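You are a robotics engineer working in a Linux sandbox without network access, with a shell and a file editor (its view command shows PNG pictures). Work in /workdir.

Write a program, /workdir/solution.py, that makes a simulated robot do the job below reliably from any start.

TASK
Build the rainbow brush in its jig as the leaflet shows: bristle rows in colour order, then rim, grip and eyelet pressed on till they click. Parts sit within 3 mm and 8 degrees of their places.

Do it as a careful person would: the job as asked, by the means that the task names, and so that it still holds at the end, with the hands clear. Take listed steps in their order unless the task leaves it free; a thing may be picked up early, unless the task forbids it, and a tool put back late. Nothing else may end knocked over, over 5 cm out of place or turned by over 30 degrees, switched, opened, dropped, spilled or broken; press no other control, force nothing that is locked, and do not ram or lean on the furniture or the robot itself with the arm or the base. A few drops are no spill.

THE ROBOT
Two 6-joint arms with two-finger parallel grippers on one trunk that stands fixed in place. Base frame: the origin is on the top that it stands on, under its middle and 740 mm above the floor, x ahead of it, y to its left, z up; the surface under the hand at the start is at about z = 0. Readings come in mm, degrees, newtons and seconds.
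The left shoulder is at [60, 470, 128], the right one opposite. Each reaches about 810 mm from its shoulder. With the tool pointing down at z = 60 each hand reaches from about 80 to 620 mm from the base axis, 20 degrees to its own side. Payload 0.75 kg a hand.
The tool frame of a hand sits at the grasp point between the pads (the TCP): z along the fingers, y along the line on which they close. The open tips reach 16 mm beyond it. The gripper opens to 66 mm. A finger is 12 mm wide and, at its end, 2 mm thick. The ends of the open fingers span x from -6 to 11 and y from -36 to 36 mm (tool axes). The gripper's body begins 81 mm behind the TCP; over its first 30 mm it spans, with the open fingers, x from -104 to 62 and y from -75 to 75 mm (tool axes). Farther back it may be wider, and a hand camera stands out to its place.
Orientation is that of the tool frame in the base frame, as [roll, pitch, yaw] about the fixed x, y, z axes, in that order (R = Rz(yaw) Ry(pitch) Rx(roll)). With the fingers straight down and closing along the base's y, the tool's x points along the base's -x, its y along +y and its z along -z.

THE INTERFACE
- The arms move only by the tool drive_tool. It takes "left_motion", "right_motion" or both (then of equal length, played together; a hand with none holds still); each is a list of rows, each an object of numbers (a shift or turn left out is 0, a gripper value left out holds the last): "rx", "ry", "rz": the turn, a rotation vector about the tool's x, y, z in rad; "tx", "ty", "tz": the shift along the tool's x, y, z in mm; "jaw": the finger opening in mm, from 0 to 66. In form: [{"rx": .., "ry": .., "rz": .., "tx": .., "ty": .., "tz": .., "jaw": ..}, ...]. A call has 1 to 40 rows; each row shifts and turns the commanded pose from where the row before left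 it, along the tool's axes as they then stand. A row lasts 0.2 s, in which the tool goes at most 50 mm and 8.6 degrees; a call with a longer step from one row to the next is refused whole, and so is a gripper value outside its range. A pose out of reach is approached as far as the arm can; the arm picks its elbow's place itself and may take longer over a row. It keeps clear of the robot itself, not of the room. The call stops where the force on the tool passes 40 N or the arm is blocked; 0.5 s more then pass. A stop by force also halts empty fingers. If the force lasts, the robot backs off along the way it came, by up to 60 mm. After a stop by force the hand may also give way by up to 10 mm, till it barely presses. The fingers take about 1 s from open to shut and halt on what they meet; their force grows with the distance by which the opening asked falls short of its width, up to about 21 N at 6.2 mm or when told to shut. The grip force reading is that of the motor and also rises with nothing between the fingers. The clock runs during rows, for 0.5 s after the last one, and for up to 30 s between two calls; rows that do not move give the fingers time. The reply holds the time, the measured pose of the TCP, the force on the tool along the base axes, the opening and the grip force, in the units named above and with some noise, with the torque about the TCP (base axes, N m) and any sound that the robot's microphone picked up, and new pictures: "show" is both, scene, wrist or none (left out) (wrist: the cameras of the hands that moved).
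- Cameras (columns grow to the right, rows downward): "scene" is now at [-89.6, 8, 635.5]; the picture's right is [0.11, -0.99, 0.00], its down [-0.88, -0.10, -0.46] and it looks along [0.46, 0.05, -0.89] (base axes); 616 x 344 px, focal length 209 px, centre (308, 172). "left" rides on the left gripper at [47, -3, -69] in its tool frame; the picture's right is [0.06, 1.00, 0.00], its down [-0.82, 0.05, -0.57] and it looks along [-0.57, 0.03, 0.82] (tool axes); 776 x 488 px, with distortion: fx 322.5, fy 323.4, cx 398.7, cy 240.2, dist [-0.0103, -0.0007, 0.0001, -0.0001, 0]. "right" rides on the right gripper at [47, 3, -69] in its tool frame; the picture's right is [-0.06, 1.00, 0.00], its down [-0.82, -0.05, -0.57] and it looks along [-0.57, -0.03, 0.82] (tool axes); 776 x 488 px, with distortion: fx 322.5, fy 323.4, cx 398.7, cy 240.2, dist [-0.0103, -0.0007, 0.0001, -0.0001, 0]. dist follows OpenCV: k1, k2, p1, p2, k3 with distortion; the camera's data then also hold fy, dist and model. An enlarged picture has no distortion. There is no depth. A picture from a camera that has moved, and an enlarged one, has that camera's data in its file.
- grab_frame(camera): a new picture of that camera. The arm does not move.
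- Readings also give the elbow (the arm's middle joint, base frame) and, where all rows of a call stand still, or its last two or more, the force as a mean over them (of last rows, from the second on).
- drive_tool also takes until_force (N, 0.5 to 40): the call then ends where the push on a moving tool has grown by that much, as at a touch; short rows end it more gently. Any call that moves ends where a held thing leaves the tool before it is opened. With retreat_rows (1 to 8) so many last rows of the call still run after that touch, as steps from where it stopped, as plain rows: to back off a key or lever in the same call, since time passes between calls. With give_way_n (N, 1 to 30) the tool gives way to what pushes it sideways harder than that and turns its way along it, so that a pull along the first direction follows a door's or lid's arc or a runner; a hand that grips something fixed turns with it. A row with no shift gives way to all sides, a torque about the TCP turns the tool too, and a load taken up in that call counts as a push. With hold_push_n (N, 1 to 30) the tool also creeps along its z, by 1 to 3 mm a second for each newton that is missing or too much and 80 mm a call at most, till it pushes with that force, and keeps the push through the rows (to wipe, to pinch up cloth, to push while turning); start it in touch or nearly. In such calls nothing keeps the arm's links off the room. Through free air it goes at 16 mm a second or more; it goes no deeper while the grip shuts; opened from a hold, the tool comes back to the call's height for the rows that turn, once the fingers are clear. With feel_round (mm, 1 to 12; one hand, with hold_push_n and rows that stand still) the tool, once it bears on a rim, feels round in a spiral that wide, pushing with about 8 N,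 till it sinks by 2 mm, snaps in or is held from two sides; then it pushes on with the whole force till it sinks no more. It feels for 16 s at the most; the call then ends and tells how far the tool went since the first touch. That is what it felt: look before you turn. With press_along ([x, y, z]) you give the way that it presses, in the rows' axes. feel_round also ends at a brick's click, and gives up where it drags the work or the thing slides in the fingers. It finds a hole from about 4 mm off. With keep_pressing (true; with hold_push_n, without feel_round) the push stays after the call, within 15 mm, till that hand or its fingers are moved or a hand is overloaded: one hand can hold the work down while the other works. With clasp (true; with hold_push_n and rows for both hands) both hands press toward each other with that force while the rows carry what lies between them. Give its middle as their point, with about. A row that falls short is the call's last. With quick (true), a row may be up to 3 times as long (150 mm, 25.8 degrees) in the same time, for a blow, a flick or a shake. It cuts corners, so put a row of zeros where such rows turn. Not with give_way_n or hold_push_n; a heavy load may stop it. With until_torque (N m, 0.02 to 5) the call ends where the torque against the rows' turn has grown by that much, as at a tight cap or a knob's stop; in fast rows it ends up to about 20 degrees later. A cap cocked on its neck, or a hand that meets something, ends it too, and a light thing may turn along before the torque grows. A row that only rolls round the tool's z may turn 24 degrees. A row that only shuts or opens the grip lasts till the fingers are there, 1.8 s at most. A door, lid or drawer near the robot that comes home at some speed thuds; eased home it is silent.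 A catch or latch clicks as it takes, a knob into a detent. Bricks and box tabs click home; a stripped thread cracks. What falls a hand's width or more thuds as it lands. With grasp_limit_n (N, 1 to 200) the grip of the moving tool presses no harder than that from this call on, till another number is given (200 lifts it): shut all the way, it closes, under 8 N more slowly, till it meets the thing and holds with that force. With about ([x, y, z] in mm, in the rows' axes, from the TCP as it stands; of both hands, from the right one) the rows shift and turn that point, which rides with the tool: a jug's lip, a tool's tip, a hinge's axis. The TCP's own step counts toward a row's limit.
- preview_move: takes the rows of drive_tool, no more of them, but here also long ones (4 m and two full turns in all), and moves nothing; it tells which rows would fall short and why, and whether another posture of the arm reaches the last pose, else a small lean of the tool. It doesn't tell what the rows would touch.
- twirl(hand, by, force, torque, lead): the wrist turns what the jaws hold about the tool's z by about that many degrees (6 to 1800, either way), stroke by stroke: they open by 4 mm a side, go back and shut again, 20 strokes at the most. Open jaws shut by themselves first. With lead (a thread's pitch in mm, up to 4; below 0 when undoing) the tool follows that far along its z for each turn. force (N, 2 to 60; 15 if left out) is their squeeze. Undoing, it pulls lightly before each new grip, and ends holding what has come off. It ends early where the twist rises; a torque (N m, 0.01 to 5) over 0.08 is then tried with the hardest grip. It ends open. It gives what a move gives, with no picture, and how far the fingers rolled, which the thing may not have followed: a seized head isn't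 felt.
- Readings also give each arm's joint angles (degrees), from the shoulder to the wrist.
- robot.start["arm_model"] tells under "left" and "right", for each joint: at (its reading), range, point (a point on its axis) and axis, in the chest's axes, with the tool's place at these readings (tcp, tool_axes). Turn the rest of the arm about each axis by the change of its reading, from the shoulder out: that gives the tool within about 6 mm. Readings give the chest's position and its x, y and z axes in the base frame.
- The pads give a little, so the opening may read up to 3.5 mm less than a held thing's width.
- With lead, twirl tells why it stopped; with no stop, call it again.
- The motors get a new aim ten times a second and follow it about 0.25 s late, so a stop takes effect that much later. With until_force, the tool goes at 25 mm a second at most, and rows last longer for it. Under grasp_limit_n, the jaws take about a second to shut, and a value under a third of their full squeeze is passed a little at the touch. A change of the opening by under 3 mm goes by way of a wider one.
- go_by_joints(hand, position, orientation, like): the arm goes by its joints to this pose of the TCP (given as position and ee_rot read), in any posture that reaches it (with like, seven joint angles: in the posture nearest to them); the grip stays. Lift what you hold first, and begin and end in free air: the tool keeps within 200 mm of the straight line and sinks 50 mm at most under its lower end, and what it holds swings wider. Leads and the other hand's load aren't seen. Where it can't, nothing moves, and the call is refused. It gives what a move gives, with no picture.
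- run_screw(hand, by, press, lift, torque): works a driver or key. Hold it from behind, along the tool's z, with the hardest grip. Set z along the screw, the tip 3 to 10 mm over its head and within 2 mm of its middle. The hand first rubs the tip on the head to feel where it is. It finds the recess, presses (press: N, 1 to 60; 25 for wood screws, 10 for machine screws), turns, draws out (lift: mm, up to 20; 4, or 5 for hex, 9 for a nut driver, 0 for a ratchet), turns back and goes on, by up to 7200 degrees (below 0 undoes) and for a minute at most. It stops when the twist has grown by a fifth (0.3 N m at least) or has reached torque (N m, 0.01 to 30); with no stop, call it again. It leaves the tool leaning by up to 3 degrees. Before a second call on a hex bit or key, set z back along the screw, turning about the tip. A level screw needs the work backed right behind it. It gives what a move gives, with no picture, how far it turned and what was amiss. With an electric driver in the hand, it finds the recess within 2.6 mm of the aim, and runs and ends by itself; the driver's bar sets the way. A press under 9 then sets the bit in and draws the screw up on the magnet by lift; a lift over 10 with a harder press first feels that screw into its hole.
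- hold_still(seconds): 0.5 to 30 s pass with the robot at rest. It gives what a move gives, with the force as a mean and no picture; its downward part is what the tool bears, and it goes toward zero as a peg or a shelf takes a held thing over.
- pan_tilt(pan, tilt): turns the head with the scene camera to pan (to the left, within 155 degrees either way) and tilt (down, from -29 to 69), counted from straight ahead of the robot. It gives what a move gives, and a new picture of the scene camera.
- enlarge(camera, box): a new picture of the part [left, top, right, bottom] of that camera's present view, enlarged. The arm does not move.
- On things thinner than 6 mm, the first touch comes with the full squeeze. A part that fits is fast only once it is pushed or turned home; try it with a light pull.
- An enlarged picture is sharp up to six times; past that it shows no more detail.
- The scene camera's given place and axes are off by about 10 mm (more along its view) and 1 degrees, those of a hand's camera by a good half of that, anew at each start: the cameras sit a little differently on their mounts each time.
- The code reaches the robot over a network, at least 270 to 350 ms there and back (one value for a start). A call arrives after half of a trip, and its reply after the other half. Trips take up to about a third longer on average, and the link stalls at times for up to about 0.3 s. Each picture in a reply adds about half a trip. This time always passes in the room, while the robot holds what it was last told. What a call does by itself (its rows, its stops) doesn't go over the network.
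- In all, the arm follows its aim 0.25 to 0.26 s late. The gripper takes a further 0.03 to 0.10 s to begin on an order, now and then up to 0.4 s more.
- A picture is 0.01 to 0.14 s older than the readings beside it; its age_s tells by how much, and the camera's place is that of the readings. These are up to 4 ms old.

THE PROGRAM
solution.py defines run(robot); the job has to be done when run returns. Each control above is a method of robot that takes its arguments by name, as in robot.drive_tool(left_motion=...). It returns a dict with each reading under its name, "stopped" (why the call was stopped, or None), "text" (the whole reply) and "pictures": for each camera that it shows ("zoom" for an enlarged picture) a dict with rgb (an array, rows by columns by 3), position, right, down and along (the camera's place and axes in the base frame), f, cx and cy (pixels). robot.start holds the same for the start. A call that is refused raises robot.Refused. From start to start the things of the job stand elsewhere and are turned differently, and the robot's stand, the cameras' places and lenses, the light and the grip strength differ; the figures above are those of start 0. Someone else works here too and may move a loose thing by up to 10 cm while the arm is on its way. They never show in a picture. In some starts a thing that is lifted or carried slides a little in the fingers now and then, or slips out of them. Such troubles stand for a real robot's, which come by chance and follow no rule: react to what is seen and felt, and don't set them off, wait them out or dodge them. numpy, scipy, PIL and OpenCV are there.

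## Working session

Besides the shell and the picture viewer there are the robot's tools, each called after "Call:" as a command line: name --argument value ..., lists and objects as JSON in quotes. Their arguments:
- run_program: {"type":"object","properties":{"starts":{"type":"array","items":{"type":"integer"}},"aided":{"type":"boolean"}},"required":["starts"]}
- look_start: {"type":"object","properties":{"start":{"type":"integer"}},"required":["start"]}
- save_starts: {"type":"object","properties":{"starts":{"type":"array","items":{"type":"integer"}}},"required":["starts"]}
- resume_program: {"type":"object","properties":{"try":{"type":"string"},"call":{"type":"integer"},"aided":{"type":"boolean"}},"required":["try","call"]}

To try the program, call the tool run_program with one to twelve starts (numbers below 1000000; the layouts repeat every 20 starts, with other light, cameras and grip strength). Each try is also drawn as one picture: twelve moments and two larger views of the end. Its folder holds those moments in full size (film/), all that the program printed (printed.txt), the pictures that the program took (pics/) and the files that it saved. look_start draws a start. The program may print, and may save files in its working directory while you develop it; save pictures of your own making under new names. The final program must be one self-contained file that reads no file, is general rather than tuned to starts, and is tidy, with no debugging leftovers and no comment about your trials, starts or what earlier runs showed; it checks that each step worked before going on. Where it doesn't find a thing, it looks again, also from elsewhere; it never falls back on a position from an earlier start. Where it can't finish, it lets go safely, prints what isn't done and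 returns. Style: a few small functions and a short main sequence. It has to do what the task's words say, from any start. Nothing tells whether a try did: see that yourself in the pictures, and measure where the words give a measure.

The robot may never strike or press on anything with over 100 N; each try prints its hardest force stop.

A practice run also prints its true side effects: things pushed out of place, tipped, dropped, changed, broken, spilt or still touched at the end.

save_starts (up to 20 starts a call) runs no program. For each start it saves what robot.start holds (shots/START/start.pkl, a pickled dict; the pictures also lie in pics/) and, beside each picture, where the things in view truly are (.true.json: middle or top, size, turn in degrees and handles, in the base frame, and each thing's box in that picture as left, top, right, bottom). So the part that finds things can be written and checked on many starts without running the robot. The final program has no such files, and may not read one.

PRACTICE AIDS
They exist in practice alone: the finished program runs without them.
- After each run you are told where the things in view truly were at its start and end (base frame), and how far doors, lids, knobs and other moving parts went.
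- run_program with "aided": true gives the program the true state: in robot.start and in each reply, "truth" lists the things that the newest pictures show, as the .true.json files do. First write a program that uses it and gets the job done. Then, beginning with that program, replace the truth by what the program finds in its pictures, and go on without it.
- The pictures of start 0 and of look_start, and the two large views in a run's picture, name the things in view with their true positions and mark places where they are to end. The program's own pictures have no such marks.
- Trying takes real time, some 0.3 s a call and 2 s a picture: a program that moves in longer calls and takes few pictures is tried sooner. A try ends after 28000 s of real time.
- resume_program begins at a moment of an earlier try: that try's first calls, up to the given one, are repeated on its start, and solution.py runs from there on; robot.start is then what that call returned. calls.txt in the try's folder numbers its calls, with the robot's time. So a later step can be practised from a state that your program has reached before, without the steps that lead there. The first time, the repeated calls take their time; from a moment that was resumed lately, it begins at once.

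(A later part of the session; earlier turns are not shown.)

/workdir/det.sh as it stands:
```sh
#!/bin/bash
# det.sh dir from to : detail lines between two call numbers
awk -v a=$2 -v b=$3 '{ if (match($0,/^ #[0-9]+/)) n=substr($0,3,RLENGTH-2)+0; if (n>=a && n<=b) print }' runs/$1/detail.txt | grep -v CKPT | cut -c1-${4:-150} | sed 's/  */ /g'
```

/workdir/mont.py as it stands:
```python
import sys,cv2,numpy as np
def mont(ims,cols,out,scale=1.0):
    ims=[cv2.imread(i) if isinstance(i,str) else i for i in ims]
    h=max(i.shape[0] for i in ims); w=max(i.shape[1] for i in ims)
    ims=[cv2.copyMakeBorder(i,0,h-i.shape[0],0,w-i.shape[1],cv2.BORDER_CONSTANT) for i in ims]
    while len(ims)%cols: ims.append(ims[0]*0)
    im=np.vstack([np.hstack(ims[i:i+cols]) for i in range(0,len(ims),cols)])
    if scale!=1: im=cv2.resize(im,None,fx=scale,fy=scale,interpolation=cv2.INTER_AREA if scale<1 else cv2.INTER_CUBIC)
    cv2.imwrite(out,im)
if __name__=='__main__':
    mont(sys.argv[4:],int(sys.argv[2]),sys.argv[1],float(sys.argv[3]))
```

Call:
run_program --starts '[138,139,140,141,142,144,145,149,150,151,152,153]' --aided true

```text
start 138: the program ran to its end; ended at 1028 s after 638 calls; force stops 0; side effects: none; picture: runs/044_start138/film.png
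truly, at the start (base frame, mm): red bristle row middle [541.0, 52.0, 14.0], turned -121.0 degrees; orange bristle row middle [324.0, -389.0, 14.0], turned -12.0 degrees; yellow bristle row middle [412.0, 143.0, 14.0], turned -129.0 degrees; green bristle row middle [208.0, -299.0, 14.0], turned -94.0 degrees; teal bristle row middle [253.0, 28.0, 14.0], turned 79.0 degrees; blue bristle row middle [523.0, -139.0, 14.0], turned -21.0 degrees; purple bristle row middle [505.0, 93.0, 14.0], turned 149.0 degrees; brush rim middle [252.0, -200.0, 5.0], turned -120.0 degrees; handle grip middle [357.0, -133.0, 6.0], turned 85.0 degrees; hanging eyelet middle [280.0, -370.0, 7.0], turned -9.0 degrees; brush body middle [420.0, -36.0, 16.0], turned -90.0 degrees; eyelet stand middle [385.0, -350.0, 5.0], turned -90.0 degrees; leaflet middle [709.0, -37.0, 133.0], turned -91.0 degrees
truly, at the end (base frame, mm): red bristle row middle [421.0, -48.0, 29.0], turned -90.0 degrees; orange bristle row middle [421.0, -62.0, 29.0], turned 90.0 degrees; yellow bristle row middle [421.0, -77.0, 29.0], turned 90.0 degrees; green bristle row middle [421.0, -91.0, 29.0], turned -90.0 degrees; teal bristle row middle [421.0, -104.0, 29.0], turned 90.0 degrees; blue bristle row middle [421.0, -119.0, 29.0], turned 90.0 degrees; purple bristle row middle [421.0, -133.0, 29.0], turned -90.0 degrees; brush rim middle [421.0, -91.0, 25.0], turned -90.0 degrees; handle grip middle [420.0, 16.0, 21.0], turned 90.0 degrees; hanging eyelet middle [420.0, 64.0, 20.0], turned -161.0 degrees; eyelet stand middle [385.0, -350.0, 5.0], turned -90.0 degrees
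fitted 10 calls 638
troubles 442 478 514

start 139: the program ran to its end; ended at 1078 s after 634 calls; force stops 0; side effects: none; picture: runs/044_start139/film.png
truly, at the start (base frame, mm): red bristle row middle [583.0, 206.0, 14.0], turned -135.0 degrees; orange bristle row middle [276.0, -366.0, 14.0], turned -20.0 degrees; yellow bristle row middle [247.0, 2.0, 14.0], turned -101.0 degrees; green bristle row middle [323.0, -255.0, 14.0], turned -149.0 degrees; teal bristle row middle [405.0, 147.0, 14.0], turned -134.0 degrees; blue bristle row middle [425.0, -433.0, 14.0], turned -173.0 degrees; purple bristle row middle [536.0, 203.0, 14.0], turned -175.0 degrees; brush rim middle [104.0, -180.0, 5.0], turned 93.0 degrees; handle grip middle [126.0, 100.0, 6.0], turned 57.0 degrees; hanging eyelet middle [534.0, -407.0, 7.0], turned 47.0 degrees; brush body middle [370.0, -86.0, 16.0], turned -90.0 degrees; leaflet middle [603.0, -117.0, 133.0], turned -83.0 degrees; eyelet stand middle [335.0, -400.0, 5.0], turned -90.0 degrees
truly, at the end (base frame, mm): red bristle row middle [370.0, -99.0, 29.0], turned -90.0 degrees; yellow bristle row middle [370.0, -126.0, 29.0], turned -90.0 degrees; green bristle row middle [369.0, -140.0, 29.0], turned -90.0 degrees; teal bristle row middle [369.0, -154.0, 29.0], turned -91.0 degrees; blue bristle row middle [369.0, -169.0, 29.0], turned -91.0 degrees; purple bristle row middle [369.0, -182.0, 29.0], turned 90.0 degrees; brush rim middle [369.0, -141.0, 25.0], turned 90.0 degrees; handle grip middle [370.0, -34.0, 21.0], turned 90.0 degrees; hanging eyelet middle [370.0, 14.0, 20.0], turned -164.0 degrees; eyelet stand middle [335.0, -400.0, 5.0], turned -90.0 degrees
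fitted 10 calls 634
troubles 394 571

start 140: the program ran to its end; ended at 3588 s after 2177 calls; force stops 0; side effects: none; picture: runs/044_start140/film.png
truly, at the start (base frame, mm): red bristle row middle [241.0, 36.0, 14.0], turned 180.0 degrees; orange bristle row middle [238.0, -242.0, 14.0], turned 178.0 degrees; yellow bristle row middle [276.0, 296.0, 14.0], turned 49.0 degrees; green bristle row middle [453.0, -212.0, 14.0], turned -57.0 degrees; teal bristle row middle [271.0, -27.0, 14.0], turned 146.0 degrees; blue bristle row middle [484.0, -405.0, 14.0], turned 165.0 degrees; purple bristle row middle [336.0, 206.0, 14.0], turned -51.0 degrees; brush rim middle [134.0, -335.0, 5.0], turned 134.0 degrees; handle grip middle [493.0, 150.0, 6.0], turned -155.0 degrees; hanging eyelet middle [341.0, -295.0, 7.0], turned 63.0 degrees; brush body middle [370.0, -86.0, 16.0], turned -90.0 degrees; leaflet middle [616.0, -133.0, 133.0], turned -96.0 degrees; eyelet stand middle [335.0, -400.0, 5.0], turned -90.0 degrees
truly, at the end (base frame, mm): yellow bristle row middle [370.0, -126.0, 29.0], turned -90.0 degrees; teal bristle row middle [369.0, -154.0, 29.0], turned 89.0 degrees; purple bristle row middle [370.0, -182.0, 29.0], turned -91.0 degrees; brush rim middle [370.0, -152.0, 33.0], turned 90.0 degrees; handle grip middle [493.0, 150.0, 6.0], turned -155.0 degrees; hanging eyelet middle [341.0, -295.0, 7.0], turned 63.0 degrees; eyelet stand middle [335.0, -400.0, 5.0], turned -90.0 degrees
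fitted 0 calls 2177
troubles 456 493 498 542 577 629 635 rows 830 947 1064 1198 1315 1448 1589 1706 1823 1940 2057 2174

start 141: the program ran to its end; ended at 1028 s after 620 calls; force stops 0; side effects: none; picture: runs/044_start141/film.png
truly, at the start (base frame, mm): red bristle row middle [142.0, -16.0, 14.0], turned -159.0 degrees; orange bristle row middle [278.0, -386.0, 14.0], turned 141.0 degrees; yellow bristle row middle [433.0, 186.0, 14.0], turned -65.0 degrees; green bristle row middle [545.0, -475.0, 14.0], turned 103.0 degrees; teal bristle row middle [494.0, 190.0, 14.0], turned 161.0 degrees; blue bristle row middle [418.0, -352.0, 14.0], turned -70.0 degrees; purple bristle row middle [515.0, -24.0, 14.0], turned 62.0 degrees; brush rim middle [224.0, -104.0, 5.0], turned 94.0 degrees; handle grip middle [190.0, 115.0, 6.0], turned -13.0 degrees; hanging eyelet middle [456.0, -161.0, 7.0], turned -96.0 degrees; brush body middle [370.0, -86.0, 16.0], turned -90.0 degrees; leaflet middle [663.0, 29.0, 133.0], turned -91.0 degrees; eyelet stand middle [335.0, -400.0, 5.0], turned -90.0 degrees
truly, at the end (base frame, mm): yellow bristle row middle [369.0, -126.0, 29.0], turned -90.0 degrees; green bristle row middle [369.0, -141.0, 29.0], turned -90.0 degrees; teal bristle row middle [369.0, -154.0, 29.0], turned -90.0 degrees; blue bristle row middle [369.0, -169.0, 29.0], turned 90.0 degrees; brush rim middle [369.0, -141.0, 25.0], turned 90.0 degrees; handle grip middle [369.0, -34.0, 21.0], turned -90.0 degrees; hanging eyelet middle [370.0, 14.0, 20.0], turned 78.0 degrees; eyelet stand middle [335.0, -400.0, 5.0], turned -90.0 degrees
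fitted 10 calls 620
troubles 565

start 142: the program ran to its end; ended at 842 s after 519 calls; force stops 0; side effects: none; picture: runs/044_start142/film.png
truly, at the start (base frame, mm): red bristle row middle [165.0, 134.0, 14.0], turned 99.0 degrees; orange bristle row middle [516.0, -261.0, 14.0], turned -26.0 degrees; yellow bristle row middle [397.0, 382.0, 14.0], turned 68.0 degrees; green bristle row middle [392.0, -120.0, 14.0], turned 45.0 degrees; teal bristle row middle [103.0, 19.0, 14.0], turned 2.0 degrees; blue bristle row middle [435.0, -31.0, 14.0], turned 75.0 degrees; purple bristle row middle [246.0, 452.0, 14.0], turned 47.0 degrees; brush rim middle [255.0, -153.0, 5.0], turned 174.0 degrees; handle grip middle [374.0, 184.0, 6.0], turned -29.0 degrees; hanging eyelet middle [281.0, -233.0, 7.0], turned -31.0 degrees; eyelet stand middle [285.0, -300.0, 5.0], turned -90.0 degrees
truly, at the end (base frame, mm): red bristle row middle [320.0, 2.0, 29.0], turned 90.0 degrees; orange bristle row middle [320.0, -12.0, 29.0], turned 90.0 degrees; yellow bristle row middle [320.0, -26.0, 29.0], turned 90.0 degrees; green bristle row middle [320.0, -40.0, 29.0], turned 90.0 degrees; teal bristle row middle [320.0, -54.0, 29.0], turned 90.0 degrees; blue bristle row middle [319.0, -68.0, 29.0], turned 90.0 degrees; purple bristle row middle [319.0, -82.0, 29.0], turned 90.0 degrees; brush rim middle [319.0, -40.0, 25.0], turned -90.0 degrees; handle grip middle [320.0, 67.0, 21.0], turned -90.0 degrees; hanging eyelet middle [320.0, 115.0, 20.0], turned -180.0 degrees; eyelet stand middle [285.0, -300.0, 5.0], turned -90.0 degrees
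fitted 10 calls 519
troubles

start 144: the program ran to its end; ended at 875 s after 535 calls; force stops 0; side effects: none; picture: runs/044_start144/film.png
truly, at the start (base frame, mm): red bristle row middle [288.0, 299.0, 14.0], turned -21.0 degrees; orange bristle row middle [296.0, -283.0, 14.0], turned 52.0 degrees; yellow bristle row middle [151.0, -57.0, 14.0], turned -23.0 degrees; green bristle row middle [290.0, -62.0, 14.0], turned -123.0 degrees; teal bristle row middle [499.0, 235.0, 14.0], turned 169.0 degrees; blue bristle row middle [204.0, -324.0, 14.0], turned -50.0 degrees; purple bristle row middle [325.0, 239.0, 14.0], turned 114.0 degrees; brush rim middle [172.0, -165.0, 5.0], turned 133.0 degrees; handle grip middle [441.0, 106.0, 6.0], turned -98.0 degrees; hanging eyelet middle [523.0, -80.0, 7.0], turned 100.0 degrees; brush body middle [370.0, -86.0, 16.0], turned -90.0 degrees; leaflet middle [661.0, -33.0, 133.0], turned -89.0 degrees; eyelet stand middle [335.0, -400.0, 5.0], turned -90.0 degrees
truly, at the end (base frame, mm): red bristle row middle [369.0, -99.0, 29.0], turned -90.0 degrees; orange bristle row middle [369.0, -113.0, 29.0], turned 90.0 degrees; yellow bristle row middle [369.0, -127.0, 29.0], turned -90.0 degrees; green bristle row middle [369.0, -140.0, 29.0], turned -90.0 degrees; teal bristle row middle [369.0, -155.0, 29.0], turned -90.0 degrees; blue bristle row middle [368.0, -168.0, 29.0], turned -90.0 degrees; purple bristle row middle [368.0, -183.0, 29.0], turned 90.0 degrees; brush rim middle [369.0, -141.0, 25.0], turned 90.0 degrees; handle grip middle [369.0, -34.0, 21.0], turned -90.0 degrees; hanging eyelet middle [370.0, 14.0, 20.0], turned -77.0 degrees; eyelet stand middle [335.0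, -400.0, 5.0], turned -90.0 degrees
fitted 10 calls 535
troubles

start 145: the program ran to its end; ended at 792 s after 523 calls; force stops 0; side effects: none; picture: runs/044_start145/film.png
truly, at the start (base frame, mm): red bristle row middle [246.0, 74.0, 14.0], turned 142.0 degrees; orange bristle row middle [457.0, -320.0, 14.0], turned 119.0 degrees; yellow bristle row middle [405.0, 282.0, 14.0], turned -127.0 degrees; green bristle row middle [447.0, -240.0, 14.0], turned 16.0 degrees; teal bristle row middle [256.0, 122.0, 14.0], turned 83.0 degrees; blue bristle row middle [410.0, -357.0, 14.0], turned 153.0 degrees; purple bristle row middle [322.0, 68.0, 14.0], turned -134.0 degrees; brush rim middle [393.0, -497.0, 5.0], turned -2.0 degrees; handle grip middle [194.0, -38.0, 6.0], turned 113.0 degrees; hanging eyelet middle [193.0, -216.0, 7.0], turned -32.0 degrees; eyelet stand middle [335.0, -400.0, 5.0], turned -90.0 degrees; brush body middle [370.0, -86.0, 16.0], turned -90.0 degrees
truly, at the end (base frame, mm): red bristle row middle [371.0, -99.0, 29.0], turned 91.0 degrees; yellow bristle row middle [371.0, -127.0, 29.0], turned -89.0 degrees; green bristle row middle [371.0, -141.0, 29.0], turned 90.0 degrees; teal bristle row middle [371.0, -155.0, 29.0], turned 90.0 degrees; blue bristle row middle [371.0, -169.0, 29.0], turned -89.0 degrees; purple bristle row middle [371.0, -183.0, 29.0], turned -90.0 degrees; brush rim middle [371.0, -141.0, 25.0], turned 90.0 degrees; handle grip middle [371.0, -34.0, 21.0], turned 90.0 degrees; hanging eyelet middle [370.0, 14.0, 20.0], turned -2.0 degrees; eyelet stand middle [335.0, -400.0, 5.0], turned -90.0 degrees
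fitted 10 calls 523
troubles 218

start 149: the program ran to its end; ended at 723 s after 462 calls; force stops 0; side effects: none; picture: runs/044_start149/film.png
truly, at the start (base frame, mm): red bristle row middle [154.0, -22.0, 14.0], turned 68.0 degrees; orange bristle row middle [458.0, -427.0, 14.0], turned 81.0 degrees; yellow bristle row middle [479.0, 268.0, 14.0], turned 19.0 degrees; green bristle row middle [347.0, -354.0, 14.0], turned -79.0 degrees; teal bristle row middle [303.0, -14.0, 14.0], turned -33.0 degrees; blue bristle row middle [166.0, -139.0, 14.0], turned -43.0 degrees; purple bristle row middle [269.0, 182.0, 14.0], turned -114.0 degrees; brush rim middle [249.0, -371.0, 5.0], turned -80.0 degrees; handle grip middle [448.0, 0.0, 6.0], turned -69.0 degrees; hanging eyelet middle [276.0, -278.0, 7.0], turned -158.0 degrees; brush body middle [370.0, -86.0, 16.0], turned -90.0 degrees; leaflet middle [649.0, -7.0, 133.0], turned -90.0 degrees; eyelet stand middle [335.0, -400.0, 5.0], turned -90.0 degrees
truly, at the end (base frame, mm): yellow bristle row middle [369.0, -127.0, 29.0], turned -90.0 degrees; teal bristle row middle [369.0, -155.0, 29.0], turned -90.0 degrees; purple bristle row middle [369.0, -183.0, 29.0], turned -90.0 degrees; brush rim middle [369.0, -141.0, 25.0], turned -90.0 degrees; handle grip middle [370.0, -34.0, 21.0], turned -90.0 degrees; hanging eyelet middle [370.0, 14.0, 20.0], turned -100.0 degrees; eyelet stand middle [335.0, -400.0, 5.0], turned -90.0 degrees
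fitted 10 calls 462
troubles

start 150: the program ran to its end; ended at 721 s after 488 calls; force stops 0; side effects: none; picture: runs/044_start150/film.png
truly, at the start (base frame, mm): red bristle row middle [232.0, 150.0, 14.0], turned -25.0 degrees; orange bristle row middle [428.0, -47.0, 14.0], turned 95.0 degrees; yellow bristle row middle [244.0, 85.0, 14.0], turned -7.0 degrees; green bristle row middle [404.0, -395.0, 14.0], turned 0.0 degrees; teal bristle row middle [167.0, 30.0, 14.0], turned 65.0 degrees; blue bristle row middle [331.0, -210.0, 14.0], turned 96.0 degrees; purple bristle row middle [423.0, 38.0, 14.0], turned 16.0 degrees; brush rim middle [189.0, -114.0, 5.0], turned -128.0 degrees; handle grip middle [374.0, 297.0, 6.0], turned 29.0 degrees; hanging eyelet middle [275.0, -272.0, 7.0], turned 89.0 degrees; brush body middle [320.0, -36.0, 16.0], turned -90.0 degrees; leaflet middle [588.0, 36.0, 133.0], turned -97.0 degrees; eyelet stand middle [285.0, -350.0, 5.0], turned -90.0 degrees
truly, at the end (base frame, mm): orange bristle row middle [320.0, -62.0, 29.0], turned 90.0 degrees; purple bristle row middle [319.0, -132.0, 29.0], turned 90.0 degrees; brush rim middle [319.0, -90.0, 25.0], turned -90.0 degrees; handle grip middle [320.0, 17.0, 21.0], turned -90.0 degrees; hanging eyelet middle [320.0, 65.0, 20.0], turned 177.0 degrees; eyelet stand middle [285.0, -350.0, 5.0], turned -90.0 degrees
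fitted 10 calls 488
troubles

start 151: the program ran to its end; ended at 3133 s after 1939 calls; force stops 0; side effects: none; picture: runs/044_start151/film.png
truly, at the start (base frame, mm): red bristle row middle [228.0, -142.0, 14.0], turned -4.0 degrees; orange bristle row middle [26.0, -150.0, 14.0], turned 44.0 degrees; yellow bristle row middle [247.0, 122.0, 14.0], turned 76.0 degrees; green bristle row middle [25.0, -261.0, 14.0], turned -97.0 degrees; teal bristle row middle [131.0, 218.0, 14.0], turned 160.0 degrees; blue bristle row middle [298.0, -328.0, 14.0], turned -109.0 degrees; purple bristle row middle [185.0, 85.0, 14.0], turned 143.0 degrees; brush rim middle [-60.0, -361.0, 5.0], turned 106.0 degrees; handle grip middle [249.0, 34.0, 6.0], turned -153.0 degrees; leaflet middle [450.0, -129.0, 133.0], turned -89.0 degrees; brush body middle [170.0, -86.0, 16.0], turned -90.0 degrees; eyelet stand middle [135.0, -400.0, 5.0], turned -90.0 degrees
truly, at the end (base frame, mm): yellow bristle row middle [171.0, -126.0, 29.0], turned 90.0 degrees; green bristle row middle [171.0, -140.0, 29.0], turned -90.0 degrees; teal bristle row middle [171.0, -153.0, 29.0], turned -90.0 degrees; blue bristle row middle [171.0, -167.0, 29.0], turned 90.0 degrees; purple bristle row middle [171.0, -182.0, 29.0], turned 90.0 degrees; brush rim middle [171.0, -152.0, 33.0], turned 90.0 degrees; handle grip middle [249.0, 34.0, 6.0], turned -153.0 degrees; hanging eyelet middle [112.0, -322.0, 7.0], turned -100.0 degrees; eyelet stand middle [135.0, -400.0, 5.0], turned -90.0 degrees
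fitted 6 calls 1939
troubles 212 438 465 518 rows 601 683 811 936 1061 1186 1311 1436 1561 1686 1811 1936

start 152: the program ran to its end; ended at 736 s after 494 calls; force stops 0; side effects: none; picture: runs/044_start152/film.png
truly, at the start (base frame, mm): red bristle row middle [249.0, 169.0, 14.0], turned -22.0 degrees; orange bristle row middle [50.0, -90.0, 14.0], turned -137.0 degrees; yellow bristle row middle [261.0, 96.0, 14.0], turned -55.0 degrees; green bristle row middle [142.0, -116.0, 14.0], turned 85.0 degrees; teal bristle row middle [142.0, 293.0, 14.0], turned 108.0 degrees; blue bristle row middle [168.0, -258.0, 14.0], turned 22.0 degrees; purple bristle row middle [284.0, -96.0, 14.0], turned 116.0 degrees; brush rim middle [-16.0, -276.0, 5.0], turned 135.0 degrees; handle grip middle [131.0, 213.0, 6.0], turned 0.0 degrees; hanging eyelet middle [134.0, -12.0, 7.0], turned -43.0 degrees; leaflet middle [453.0, 67.0, 133.0], turned -93.0 degrees; brush body middle [220.0, -86.0, 16.0], turned -90.0 degrees
truly, at the end (base frame, mm): orange bristle row middle [220.0, -112.0, 29.0], turned -90.0 degrees; yellow bristle row middle [220.0, -126.0, 29.0], turned -89.0 degrees; green bristle row middle [220.0, -140.0, 29.0], turned 90.0 degrees; teal bristle row middle [220.0, -154.0, 29.0], turned -89.0 degrees; blue bristle row middle [220.0, -168.0, 29.0], turned 90.0 degrees; brush rim middle [220.0, -140.0, 25.0], turned 91.0 degrees; handle grip middle [220.0, -33.0, 21.0], turned -90.0 degrees; hanging eyelet middle [220.0, 15.0, 20.0], turned -45.0 degrees; eyelet stand middle [185.0, -400.0, 5.0], turned -90.0 degrees
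fitted 10 calls 494
troubles

start 153: the program ran to its end; ended at 886 s after 639 calls; force stops 0; side effects: none; picture: runs/044_start153/film.png
truly, at the start (base frame, mm): red bristle row middle [247.0, 11.0, 14.0], turned -27.0 degrees; orange bristle row middle [99.0, -156.0, 14.0], turned 165.0 degrees; yellow bristle row middle [213.0, 94.0, 14.0], turned -17.0 degrees; green bristle row middle [344.0, -351.0, 14.0], turned -5.0 degrees; teal bristle row middle [51.0, 91.0, 14.0], turned 134.0 degrees; blue bristle row middle [2.0, -79.0, 14.0], turned -152.0 degrees; purple bristle row middle [255.0, 348.0, 14.0], turned -80.0 degrees; brush rim middle [138.0, -321.0, 5.0], turned 170.0 degrees; handle grip middle [91.0, -4.0, 6.0], turned 172.0 degrees; hanging eyelet middle [6.0, -327.0, 7.0], turned 169.0 degrees; leaflet middle [390.0, 2.0, 133.0], turned -88.0 degrees; brush body middle [170.0, -86.0, 16.0], turned -90.0 degrees
truly, at the end (base frame, mm): red bristle row middle [170.0, -99.0, 29.0], turned 90.0 degrees; orange bristle row middle [170.0, -113.0, 29.0], turned 90.0 degrees; yellow bristle row middle [170.0, -127.0, 29.0], turned 90.0 degrees; green bristle row middle [170.0, -140.0, 29.0], turned 90.0 degrees; teal bristle row middle [170.0, -155.0, 29.0], turned 90.0 degrees; blue bristle row middle [170.0, -169.0, 29.0], turned 90.0 degrees; purple bristle row middle [170.0, -183.0, 29.0], turned 90.0 degrees; brush rim middle [170.0, -140.0, 25.0], turned 90.0 degrees; handle grip middle [170.0, -33.0, 21.0], turned -90.0 degrees; hanging eyelet middle [170.0, 14.0, 20.0], turned 140.0 degrees; eyelet stand middle [135.0, -400.0, 5.0], turned -90.0 degrees
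fitted 10 calls 639
troubles
```

```bash
cd /workdir; awk '/== brush rim/{f=1} f' runs/044_start140/detail.txt | grep -v CKPT | cut -c1-170 | sed 's/  */ /g' | head -75
```

```text
== brush rim 382
 #388 jig 0.80 [379.8 -95. -0.8 -0.3 1.2 -90.5]
 #388 red 0.85 [ 379.6 -107.2 14.6 -1.3 0.4 -90.3]
 home? 388 0.85 [ 0.1 -0.4 0.5 -0.1 -1.2 0.2] [([371.0, -98.0, 29.0], -89.0, 0), ([370.0, -87.0, 16.0], -89.0, 0)]
 #388 orange 0.92 [ 379.5 -121.3 14.2 -0.7 0.7 -90.6]
 home? 388 0.92 [ 0.1 -0.4 0.3 0. -0.6 -0.1] [([371.0, -113.0, 29.0], -89.0, 0), ([370.0, -87.0, 16.0], -89.0, 0)]
 #388 yellow 0.75 [ 379.2 -135.4 14.8 -1.5 -0.5 -90.3]
 home? 388 0.75 [ 0.3 -0.5 1. 0.3 -1.9 0.2] [([371.0, -126.0, 29.0], -89.0, 0), ([370.0, -87.0, 16.0], -89.0, 0)]
 #388 green 0.74 [ 379.1 -148.2 14.8 0.7 2.1 -90.7]
 home? 388 0.74 [-0.9 -0.5 1.2 0.1 1.1 -0.2] [([371.0, -141.0, 29.0], 90.0, 0), ([370.0, -87.0, 16.0], -89.0, 0)]
 #388 teal 0.88 [ 379.1 -162.6 14. 0.1 1.3 -91.1]
 home? 388 0.88 [-0.5 -0.4 0.5 0.2 0.2 -0.6] [([371.0, -155.0, 29.0], 90.0, 0), ([370.0, -87.0, 16.0], -89.0, 0)]
 #388 blue 0.88 [ 379.1 -176.7 14. -0.6 1.3 -91.2]
 home? 388 0.88 [-0.4 -0.3 0.6 -0.3 -0.2 -0.7] [([372.0, -169.0, 29.0], 90.0, 0), ([370.0, -87.0, 16.0], -89.0, 0)]
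 #388 purple 0.87 [ 379.8 -190.7 13.5 0.7 1.1 -90.8]
 home? 388 0.87 [-0.4 0.6 0.3 0.7 0.5 -0.3] [([372.0, -183.0, 29.0], -90.0, 0), ([370.0, -87.0, 16.0], -89.0, 0)]
 #394 brush 0.98 [ 139.5 -337.3 -3. -0.2 -0.4 132.5]
 find 394 ['0 0.98'] [ 139.5 -337.3 -3. 0. 0. 132.5] tilt 0 [([134.0, -335.0, 5.0], 134.0, 0)]
 #420 brush 0.94 [ 134.3 -338.4 -1.9 0.4 0.1 -47.8]
 #422 brush 0.99 [ 134.1 -338.1 -2. 0.4 -0.3 -47.6]
 shut 426 width 11.0 10.6 [-0.9 -0.8 -0.6 0.4 -0.2 -0.4]
 #430 brush 0.93 [ 275.8 -157.9 9.3 0.4 -0.5 -89. ]
 set down 434 [ 280. -160. 0. -0. -0. -90.] 0.0 [([272.0, -155.0, 5.0], 92.0, 0)]
 #443 brush 0.95 [ 279.8 -159.5 -1. -0.3 -0.2 90.6]
 find 443 ['0 0.95'] [ 279.8 -159.5 -1. 0. 0. 90.6] tilt 0 [([272.0, -155.0, 5.0], 92.0, 0)]
 #448 brush 0.99 [ 277.5 -159. 0.4 0.1 -0.3 -89.5]
 shut 452 width 58.0 57.3 [-0.5 0.1 0.2 0.1 -0.2 -0. ]
 #456 brush 0.87 [ 381.1 -151.2 50.5 0.2 3.1 -90.5]
 #456 jig 0.43 [378.6 -94.4 -0.5 -0.4 1.1 -89.2]
 #456 jig 0.27 [ 384.1 -113.2 -1.4 -0.1 1.3 -90.1]
Trying the brush rim again: the brush is not seen in its jig
 TROUBLE 456 [([376.0, -146.0, 55.0], 91.0, 3)]
 #462 brush 0.98 [ 237.3 -118.4 9.7 -0.2 -0.2 120.3]
 set down 466 [ 240. -120. 0. 0. 0. 120.] 0.0 [([229.0, -108.0, 5.0], -58.0, 0)]
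 #472 jig 0.83 [379.7 -95.1 -0.5 -0.1 1.5 -90.4]
 #472 red 0.84 [ 379.6 -107.6 14.8 -1.1 0.4 -90.2]
 home? 472 0.84 [ 0.2 -0.3 0.5 0. -1.4 0.1] [([371.0, -98.0, 29.0], -89.0, 0), ([370.0, -87.0, 16.0], -89.0, 0)]
 #472 orange 0.95 [ 379.5 -121.5 14.4 -0.5 0.8 -90.5]
 home? 472 0.95 [ 0.2 -0.3 0.3 0.2 -0.8 -0.1] [([371.0, -113.0, 29.0], -89.0, 0), ([370.0, -87.0, 16.0], -89.0, 0)]
 #472 yellow 0.86 [ 379.1 -135.8 14.9 -2. -0.2 -90.4]
 home? 472 0.86 [ 0.4 -0.6 1.1 -0.1 -2.3 -0.1] [([371.0, -126.0, 29.0], -89.0, 0), ([370.0, -87.0, 16.0], -89.0, 0)]
 #472 green 0.73 [ 379.1 -148.9 14.8 0.8 1.9 -89.5]
 home? 472 0.73 [-0.4 -0.5 1.2 0.3 0.8 0.9] [([371.0, -141.0, 29.0], 90.0, 0), ([370.0, -87.0, 16.0], -89.0, 0)]
 #472 teal 0.94 [ 379.1 -162.9 14. 0. 1.5 -91. ]
 home? 472 0.94 [-0.5 -0.4 0.5 0.1 0. -0.6] [([371.0, -155.0, 29.0], 90.0, 0), ([370.0, -87.0, 16.0], -89.0, 0)]
 #472 blue 0.85 [ 379.1 -177. 13.7 -0.7 1.5 -91.1]
 home? 472 0.85 [-0.4 -0.3 0.5 -0.4 -0.4 -0.7] [([372.0, -169.0, 29.0], 90.0, 0), ([370.0, -87.0, 16.0], -89.0, 0)]
 #472 purple 0.92 [ 380.1 -191. 13.2 1. 1. -90.8]
 home? 472 0.92 [-0.3 0.8 0.2 1.1 0.3 -0.4] [([372.0, -183.0, 29.0], -90.0, 0), ([370.0, -87.0, 16.0], -89.0, 0)]
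 #478 brush 0.97 [ 237.1 -112.3 -0.9 -0.3 -0.4 120.4]
 find 478 ['0 0.97'] [ 237.1 -112.3 -0.9 0. 0. 120.4] tilt 0 [([229.0, -108.0, 5.0], -58.0, 0)]
 #483 brush 0.99 [ 233.7 -112.4 0.3 0.1 -0.3 -59.9]
 #485 brush 1.00 [ 233.5 -112.4 0.5 0.1 -0.3 -59.9]
 shut 489 width 58.0 57.3 [-0.8 -0.1 -1.2 0. -0.2 -0.1]
 #493 brush 0.91 [ 382.4 -151.1 50.8 0.3 3. -90.2]
 #493 jig 0.34 [379.1 -95.3 -0.3 -0.5 1.2 -88.9]
 #493 jig 0.34 [ 383. -108. -4. 0.4 1.6 -91.4]
Trying the brush rim again: the brush is not seen in its jig
 TROUBLE 493 [([377.0, -146.0, 55.0], -89.0, 3)]
 #498 stopped in row 29 (right hand): the held thing left the tool; the commanded pose is now the measured one ['stopped in row 29 (right hand): the held thing left the 
Trying the brush rim again: the right arm was stopped in row 29 (right hand): the held thing left the tool; the commanded pose is now the measured one
 TROUBLE 498 [([232.0, 6.0, 5.0], 2.0, 0)]
 #509 jig 0.83 [379.7 -95.2 -0.2 -0. 1.6 -90.3]
 #509 red 0.83 [ 379.6 -107.5 15. -1.1 0.4 -90.2]
 home? 509 0.83 [ 0.1 -0.3 0.4 0. -1.4 0.1] [([371.0, -98.0, 29.0], -89.0, 0), ([370.0, -87.0, 16.0], -89.0, 0)]
 #509 orange 0.97 [ 379.5 -121.5 14.5 -0.6 0.8 -90.6]
 home? 509 0.97 [ 0. -0.3 0.1 0.1 -0.8 -0.2] [([371.0, -113.0, 29.0], -89.0, 0), ([370.0, -87.0, 16.0], -89.0, 0)]
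 #509 yellow 0.80 [ 379.3 -134.6 14.8 0. 1.2 -90.7]
 home? 509 0.80 [-0.8 -0.4 0.6 0.3 -0.2 -0.3] [([371.0, -126.0, 29.0], -89.0, 0), ([370.0, -87.0, 16.0], -89.0, 0)]
 #509 green 0.77 [ 379.1 -148.6 15.4 1.7 2.2 -88.6]
 home? 509 0.77 [-0.8 -0.5 1.5 0.7 1.5 1.8] [([371.0, -141.0, 29.0], 90.0, 0), ([370.0, -87.0, 16.0], -89.0, 0)]
 #509 teal 0.91 [ 379.1 -162.9 14.1 0. 1.4 -90.9]
 home? 509 0.91 [-0.6 -0.4 0.4 0.1 -0. -0.5] [([371.0, -155.0, 29.0], 90.0, 0), ([370.0, -87.0, 16.0], -89.0, 0)]
 #509 blue 0.85 [ 379.2 -177. 13.9 -0.6 1.5 -91.1]
 home? 509 0.85 [-0.5 -0.2 0.5 -0.3 -0.4 -0.8] [([372.0, -169.0, 29.0], 90.0, 0), ([370.0, -87.0, 16.0], -89.0, 0)]
```

```bash
cd /workdir && awk '/== brush rim/{f=1} f' runs/044_start151/detail.txt | grep -v CKPT | cut -c1-170 | sed 's/  */ /g' | head -60; for s in 138 139 141 145 151; do grep -A1 "Trying" runs/044_start$s/detail.txt | grep -v "^--" | cut -c1-150 | head -8 | sed "s/^/$s /"; done
```

```text
== brush rim 381
 #387 jig 0.86 [181.2 -84.8 -0.6 -0.7 0.9 -89.7]
 #387 red 0.92 [181.4 -97.2 14.8 -0.8 1.1 -89.3]
 home? 387 0.92 [ 0.3 -0.1 0.4 -0.2 0. 0.4] [([171.0, -98.0, 29.0], 90.0, 0), ([171.0, -86.0, 16.0], -90.0, 0)]
 #387 orange 0.97 [ 181.4 -111.2 14.9 -0.8 1.4 -89.3]
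 home? 387 0.97 [ 0.3 -0.2 0.5 -0.4 0.2 0.5] [([171.0, -112.0, 29.0], 90.0, 0), ([171.0, -86.0, 16.0], -90.0, 0)]
 #387 yellow 0.86 [ 181.3 -125.3 15.3 -1.2 0.3 -89.3]
 home? 387 0.86 [ 0.4 -0.3 1. 0. -0.7 0.4] [([171.0, -126.0, 29.0], 91.0, 0), ([171.0, -86.0, 16.0], -90.0, 0)]
 #387 green 0.73 [ 181.6 -138.5 15.5 1.3 1.5 -87.6]
 home? 387 0.73 [-0.4 -0.1 1.2 0.9 1.6 2.2] [([171.0, -140.0, 29.0], -90.0, 0), ([171.0, -86.0, 16.0], -90.0, 0)]
 #387 teal 0.89 [ 181.6 -152.3 15.2 -1. 1. -89.6]
 home? 387 0.89 [-0.5 -0.2 0.9 -0.2 -0.1 0.1] [([171.0, -153.0, 29.0], -90.0, 0), ([171.0, -86.0, 16.0], -90.0, 0)]
 #387 blue 0.87 [ 181.8 -166.4 14.9 -1.5 0.9 -89.9]
 home? 387 0.87 [-0.5 -0. 0.7 -0.5 -0.5 -0.2] [([172.0, -167.0, 29.0], 90.0, 0), ([171.0, -86.0, 16.0], -90.0, 0)]
 #387 purple 0.90 [ 182.2 -180.4 14.3 -0.9 0.6 -89.7]
 home? 387 0.90 [-0.5 0.3 0.2 0.1 -0.4 0. ] [([172.0, -181.0, 29.0], 90.0, 0), ([171.0, -86.0, 16.0], -90.0, 0)]
 #399 brush 0.83 [ -50.4 -359.3 -1.1 0.1 0. 106.6]
 find 399 ['0 0.83'] [ -50.4 -359.3 -1.1 0. 0. 106.6] tilt 0 [([-60.0, -361.0, 5.0], 106.0, 0)]
 #413 brush 0.93 [ -47.8 -363.2 0.6 0.2 -0.1 106.6]
 #415 brush 0.92 [ -47.6 -363.5 0.4 0.3 -0.1 106.6]
 shut 419 width 58.0 57.4 [ 0.3 0.2 -0.5 0.1 0. 0.1]
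 #424 brush 0.15 [ 182.3 -139.6 51.7 -0.5 4.2 -90. ]
 #424 brush 0.53 [ 184.1 -141.5 53.3 -14.8 -9.9 -88.9]
 #424 jig 0.88 [180.4 -83.4 -0.3 -0.4 0.1 -89.6]
 #426 brush 0.80 [ 182.8 -138.5 28.9 -0.3 3.3 -89.1]
 #426 jig 0.96 [179.8 -83.5 -0.5 -0.7 0. -90. ]
 hover 426 [0.36 1.4 2.61] held [ 2. -0.6 -1.3 -0.2 -32.7 0.1]
 dip [ 0.94 2.41 -1.96] [-1.1, -5.3, 3.1] [([174.0, -138.0, 28.0], -90.0, 2)]
 push [-1.87 -2.04 -2.88] [2.7, -1.6, 7.5] [([169.0, -135.0, 27.0], -89.0, 3)]
 level [-3.58 -1.01 -1.72] [-1.6, -5.0, 7.4] [([170.0, -134.0, 27.0], -89.0, 2), ([170.0, -86.0, 16.0], -90.0, 0)]
 press 5 [-3.7 0.6 -0.9] [-1.6, 1.9, 13.7] 
 press 10 [-3.5 0.4 -1. ] [-1.1, 3.2, 19.9] 
 press 15 [-3. 0.3 -1.4] [-1.6, 2.5, 23.6] 
 #433 brush 0.77 [ 180.3 -135.3 22.6 -1.5 -2.2 -88.9]
 #433 jig 0.96 [180.1 -84.5 -0.3 0. -0.6 -90. ]
 seen [-2.98 0.62 0.44] [([170.0, -135.0, 26.0], -89.0, 2)]
 MISS brush rim 433
 #436 brush 0.85 [ 181.2 -134.8 39.1 -0.9 -2.1 -89.1]
 #436 jig 0.82 [179.6 -83.9 -0.5 -0.5 0. -90. ]
 #438 brush 0.22 [ 181.7 -138.9 32. -0.7 2.1 -89.4]
 #438 brush 0.33 [ 181.7 -145.6 34.7 -7.8 -7.9 -83.4]
Trying the brush rim again: the brush rim is not in the fingers as it should be
 TROUBLE 438 [([172.0, -139.0, 35.0], -90.0, 9)]
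 #444 brush 0.42 [ 34.2 -157.9 10.5 1.7 0.1 179.6]
 #444 brush 0.32 [ 33.2 -157.9 10.6 1.5 0.9 179.5]
 set down 448 [ 20. -160. 0. 0. 0. 180.] 0.0 [([22.0, -157.0, 5.0], 179.0, 0)]
 #454 jig 0.85 [181.2 -85.7 -0.9 -0.2 0.7 -89.4]
 #454 red 0.84 [181.2 -98.1 14.7 -1. 0.6 -89.2]
 home? 454 0.84 [ 0.3 -0.4 0.7 -0.4 -0.5 0.2] [([171.0, -99.0, 29.0], 90.0, 0), ([170.0, -87.0, 16.0], -90.0, 0)]
 #454 orange 0.90 [ 181.2 -112.2 14.8 -0.9 0.8 -89.4]
 home? 454 0.90 [ 0.4 -0.4 0.8 -0.5 -0.3 -0. ] [([171.0, -113.0, 29.0], 90.0, 0), ([170.0, -87.0, 16.0], -90.0, 0)]
 #454 yellow 0.76 [ 181.5 -126.3 14.7 -0.9 -0.4 -89.4]
 home? 454 0.76 [ 0.5 -0.3 0.8 0.3 -1.1 -0. ] [([171.0, -127.0, 29.0], 90.0, 0), ([170.0, -87.0, 16.0], -90.0, 0)]
 #454 green 0.67 [ 181.3 -139.6 16. -0.1 0.3 -91. ]
 home? 454 0.67 [-0.2 -0.7 2.2 0.3 -0.2 -1.6] [([171.0, -141.0, 29.0], -90.0, 0), ([170.0, -87.0, 16.0], -90.0, 0)]
 #454 teal 0.92 [ 182.4 -153.3 14.7 0.2 0.6 -89.3]
 home? 454 0.92 [-0.5 0.3 1. 0.4 0.2 0.1] [([171.0, -154.0, 29.0], -90.0, 0), ([170.0, -87.0, 16.0], -90.0, 0)]
 #454 blue 0.88 [ 182.4 -167.5 14.3 -0.6 0.7 -89.6]
 home? 454 0.88 [-0.3 0.1 0.7 -0.2 -0.3 -0.2] [([171.0, -168.0, 29.0], 90.0, 0), ([170.0, -87.0, 16.0], -90.0, 0)]
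 #454 purple 0.96 [ 182.3 -181.6 13.9 0.2 0.7 -89.5]
138 Trying the handle grip again: the right arm does not get where it is sent
138   TROUBLE 442 [([438.0, 5.0, 25.0], 89.0, 6)]
138 Trying the handle grip again: the right arm does not get where it is sent
138   TROUBLE 478 [([445.0, -4.0, 20.0], 88.0, 7)]
138 Trying the handle grip again: the right arm does not get where it is sent
138   TROUBLE 514 [([445.0, -4.0, 21.0], -92.0, 6)]
139 Trying the brush rim again: the brush rim is not where it was
139   TROUBLE 394 [([140.0, -267.0, 5.0], 94.0, 0)]
139 Trying the hanging eyelet again: the hanging eyelet does not go into its seat
139   TROUBLE 571 [([372.0, 12.0, 44.0], 75.0, 3)]
141 Trying the hanging eyelet again: the hanging eyelet does not go into its seat
141   TROUBLE 565 [([369.0, 15.0, 37.0], -39.0, 2)]
145 Trying the yellow bristle row again: the yellow bristle row does not go into its seat
145   TROUBLE 218 [([375.0, -119.0, 51.0], 90.0, 1)]
151 Trying the teal bristle row again: the left arm was stopped in row 26 (left hand): the held thing left the tool; the commanded pose is now the measure
151   TROUBLE 212 [([142.0, 142.0, 14.0], -119.0, 1)]
151 Trying the brush rim again: the brush rim is not in the fingers as it should be
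151   TROUBLE 438 [([172.0, -139.0, 35.0], -90.0, 9)]
151 Trying the brush rim again: the brush rim is not where it was
151   TROUBLE 465 [([-73.0, -139.0, 5.0], 180.0, 0)]
151 Trying the brush rim again: the brush rim is not home
151   TROUBLE 518 [([171.0, -152.0, 33.0], 90.0, 12)]
```

```bash
cd /workdir && r=runs/044_start140; q=runs/044_start151; python3 mont.py v/a.jpg 3 0.8 $r/o456_p.jpg $r/o456_j.jpg $r/o493_j.jpg $q/o424_p.jpg $q/o426_p.jpg $q/o438_p.jpg; ./det.sh 044_start140 530 660 | grep -v "home? \|red\|orange\|yellow\|green\|teal\|blue\|purple" | head -70
```

```text
 #532 brush 0.97 [ 243.2 -0.5 1. -0.4 0.1 -179.1]
 #534 brush 0.97 [ 243. -0.6 0.8 -0.2 0.1 -179.1]
 shut 538 width 58.0 57.3 [-0.3 0.6 -0.5 -0.2 -0. 0.2]
 #542 brush 0.92 [ 380.5 -150.7 48.9 2. 5.9 -89.9]
 #542 jig 0.38 [378.4 -94.9 -0.6 0.1 0.8 -90. ]
 #542 jig 0.13 [ 377.1 -118.5 8. -0.1 1.5 -83.7]
Trying the brush rim again: the brush is not seen in its jig
 TROUBLE 542 [([375.0, -146.0, 53.0], 91.0, 6)]
 #548 brush 0.97 [ 236.6 -160. 10.1 -0.4 0.5 1.2]
 set down 552 [ 240. -160. 0. 0. 0. 0.] 0.0 [([235.0, -153.0, 5.0], -178.0, 0)]
 #558 jig 0.83 [379.8 -95.1 -0.3 -0. 1.5 -90.3]
 #564 brush 0.99 [ 243. -158.1 -0.9 0.2 -0.2 0.8]
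 find 564 ['0 0.99'] [ 243. -158.1 -0.9 0. 0. 0.8] tilt 0 [([235.0, -153.0, 5.0], -178.0, 0)]
 #569 brush 0.96 [ 243.2 -160.4 0.2 -0.2 0. -179.2]
 shut 573 width 58.0 57.3 [ 0.2 0.5 -0.3 -0. 0. 0. ]
 #577 brush 0.91 [ 381. -150.9 51.3 -0.5 3.8 -89.9]
 #577 jig 0.39 [378.8 -94.2 -0.2 -0.1 1.2 -89.3]
 #577 jig 0.36 [ 382.1 -107.1 -3.3 0.4 1.7 -92.3]
Trying the brush rim again: the brush is not seen in its jig
 TROUBLE 577 [([376.0, -146.0, 55.0], -89.0, 4)]
 #583 brush 0.98 [236.5 -59.2 9.3 -0.5 0.1 0.9]
 set down 587 [240. -60. 0. 0. 0. 0.] 0.0 [([232.0, -53.0, 5.0], 2.0, 0)]
 #593 jig 0.83 [379.6 -95.1 -0.2 -0. 1.5 -90.3]
 #599 brush 0.98 [241.1 -57. -0.4 0.2 -0.2 1.2]
 find 599 ['0 0.98'] [241.1 -57. -0.4 0. 0. 1.2] tilt 0 [([232.0, -53.0, 5.0], 2.0, 0)]
 #604 brush 0.97 [ 242.1 -59.8 0.5 -0.3 0. -178.8]
 shut 608 width 58.0 57.3 [-0.3 0.5 0.4 -0.1 -0.1 -0.2]
 #612 brush 0.89 [ 379.8 -151.7 47.4 0.6 4.8 -90. ]
 #612 jig 0.48 [378.5 -95.3 -1.6 2. 1.8 -89.9]
 #612 jig 0.60 [ 376.8 -108.6 -1.8 0. 0.6 -91.6]
 #614 brush 0.29 [ 376.7 -158.9 29.1 2. 2.1 -92.2]
 #614 brush 0.86 [ 376.1 -161.6 29.6 8.3 11.3 -91.5]
 #614 jig 0.79 [ 377.1 -109.3 -0.5 0.1 -0.2 -91.4]
 hover 614 [-4.29 -1.93 -5.58] held [-0.7 0.1 -5.5 0.5 3.4 0. ]
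 #616 brush 0.76 [ 376.9 -160. 32.4 4.6 6.9 -91.3]
 #616 jig 0.89 [ 377.1 -109.5 -0.9 0.4 -0.2 -91.3]
 hover 616 [-5.3 -0.92 2.28] held [-2.2 0. -5.3 0.4 9. 0.1]
 #618 brush 0.90 [ 377.2 -161.9 32.2 4.8 6.7 -90.9]
 #618 jig 0.91 [ 377. -110.2 -1.4 0.6 -0.3 -91.2]
 hover 618 [-4.4 -0.23 2.8 ] held [-2. 0. -5.4 0.4 14.3 0.1]
 #620 brush 0.90 [ 377.1 -161.3 31.9 4.3 6.6 -91.1]
 #620 jig 0.88 [ 377. -110.2 -1.8 0.7 -0.4 -91.2]
 hover 620 [-4.9 -0.53 3.33] held [-2.5 0.1 -5.4 0. 18.9 0.1]
 dip [-2.88 1.22 2.62] [-4.3, -4.8, 4.1] [([372.0, -156.0, 33.0], 90.0, 13)]
 push [-4.5 -1.18 1.41] [5.6, -0.6, 12.6] [([370.0, -155.0, 32.0], 89.0, 13)]
 level [-3.94 -0.99 4.15] [-0.8, 1.2, 14.4] [([369.0, -155.0, 33.0], 90.0, 13), ([370.0, -86.0, 16.0], -90.0, 0)]
 #624 brush 0.51 [ 375.1 -157.6 30.1 5.4 3.3 -91.4]
 #624 brush 0.92 [ 375.2 -159.3 27. 12.1 9.3 -90.9]
 #624 jig 0.87 [ 376.8 -108.8 -2.1 0.8 -0.5 -91. ]
 seen [-5.17 -1.1 -6.29] [([369.0, -155.0, 33.0], 90.0, 13)]
 #629 jig 0.85 [ 377.6 -111.4 -2.3 0.9 -0.4 -91. ]
 #629 brush 0.26 [ 375. -161.5 17.9 0. -1.1 -84.6]
Trying the brush rim again: the brush rim is not home
 TROUBLE 629 [([370.0, -152.0, 33.0], 90.0, 12)]
 #635 jig 0.41 [ 379.8 -112.7 -2.3 -0.2 -1.4 -92. ]
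 #635 jig 0.47 [ 380.1 -113.2 -2.5 0.2 -0.4 -91.3]
Trying the brush rim again: the brush is not seen in its jig
 TROUBLE 635 [([370.0, -152.0, 33.0], 90.0, 12)]
 #641 jig 0.44 [ 379.8 -112.7 -2.4 -0.2 -1.4 -92. ]
 #641 jig 0.52 [ 380.1 -112.4 -2.5 0. -0.3 -91.3]
```

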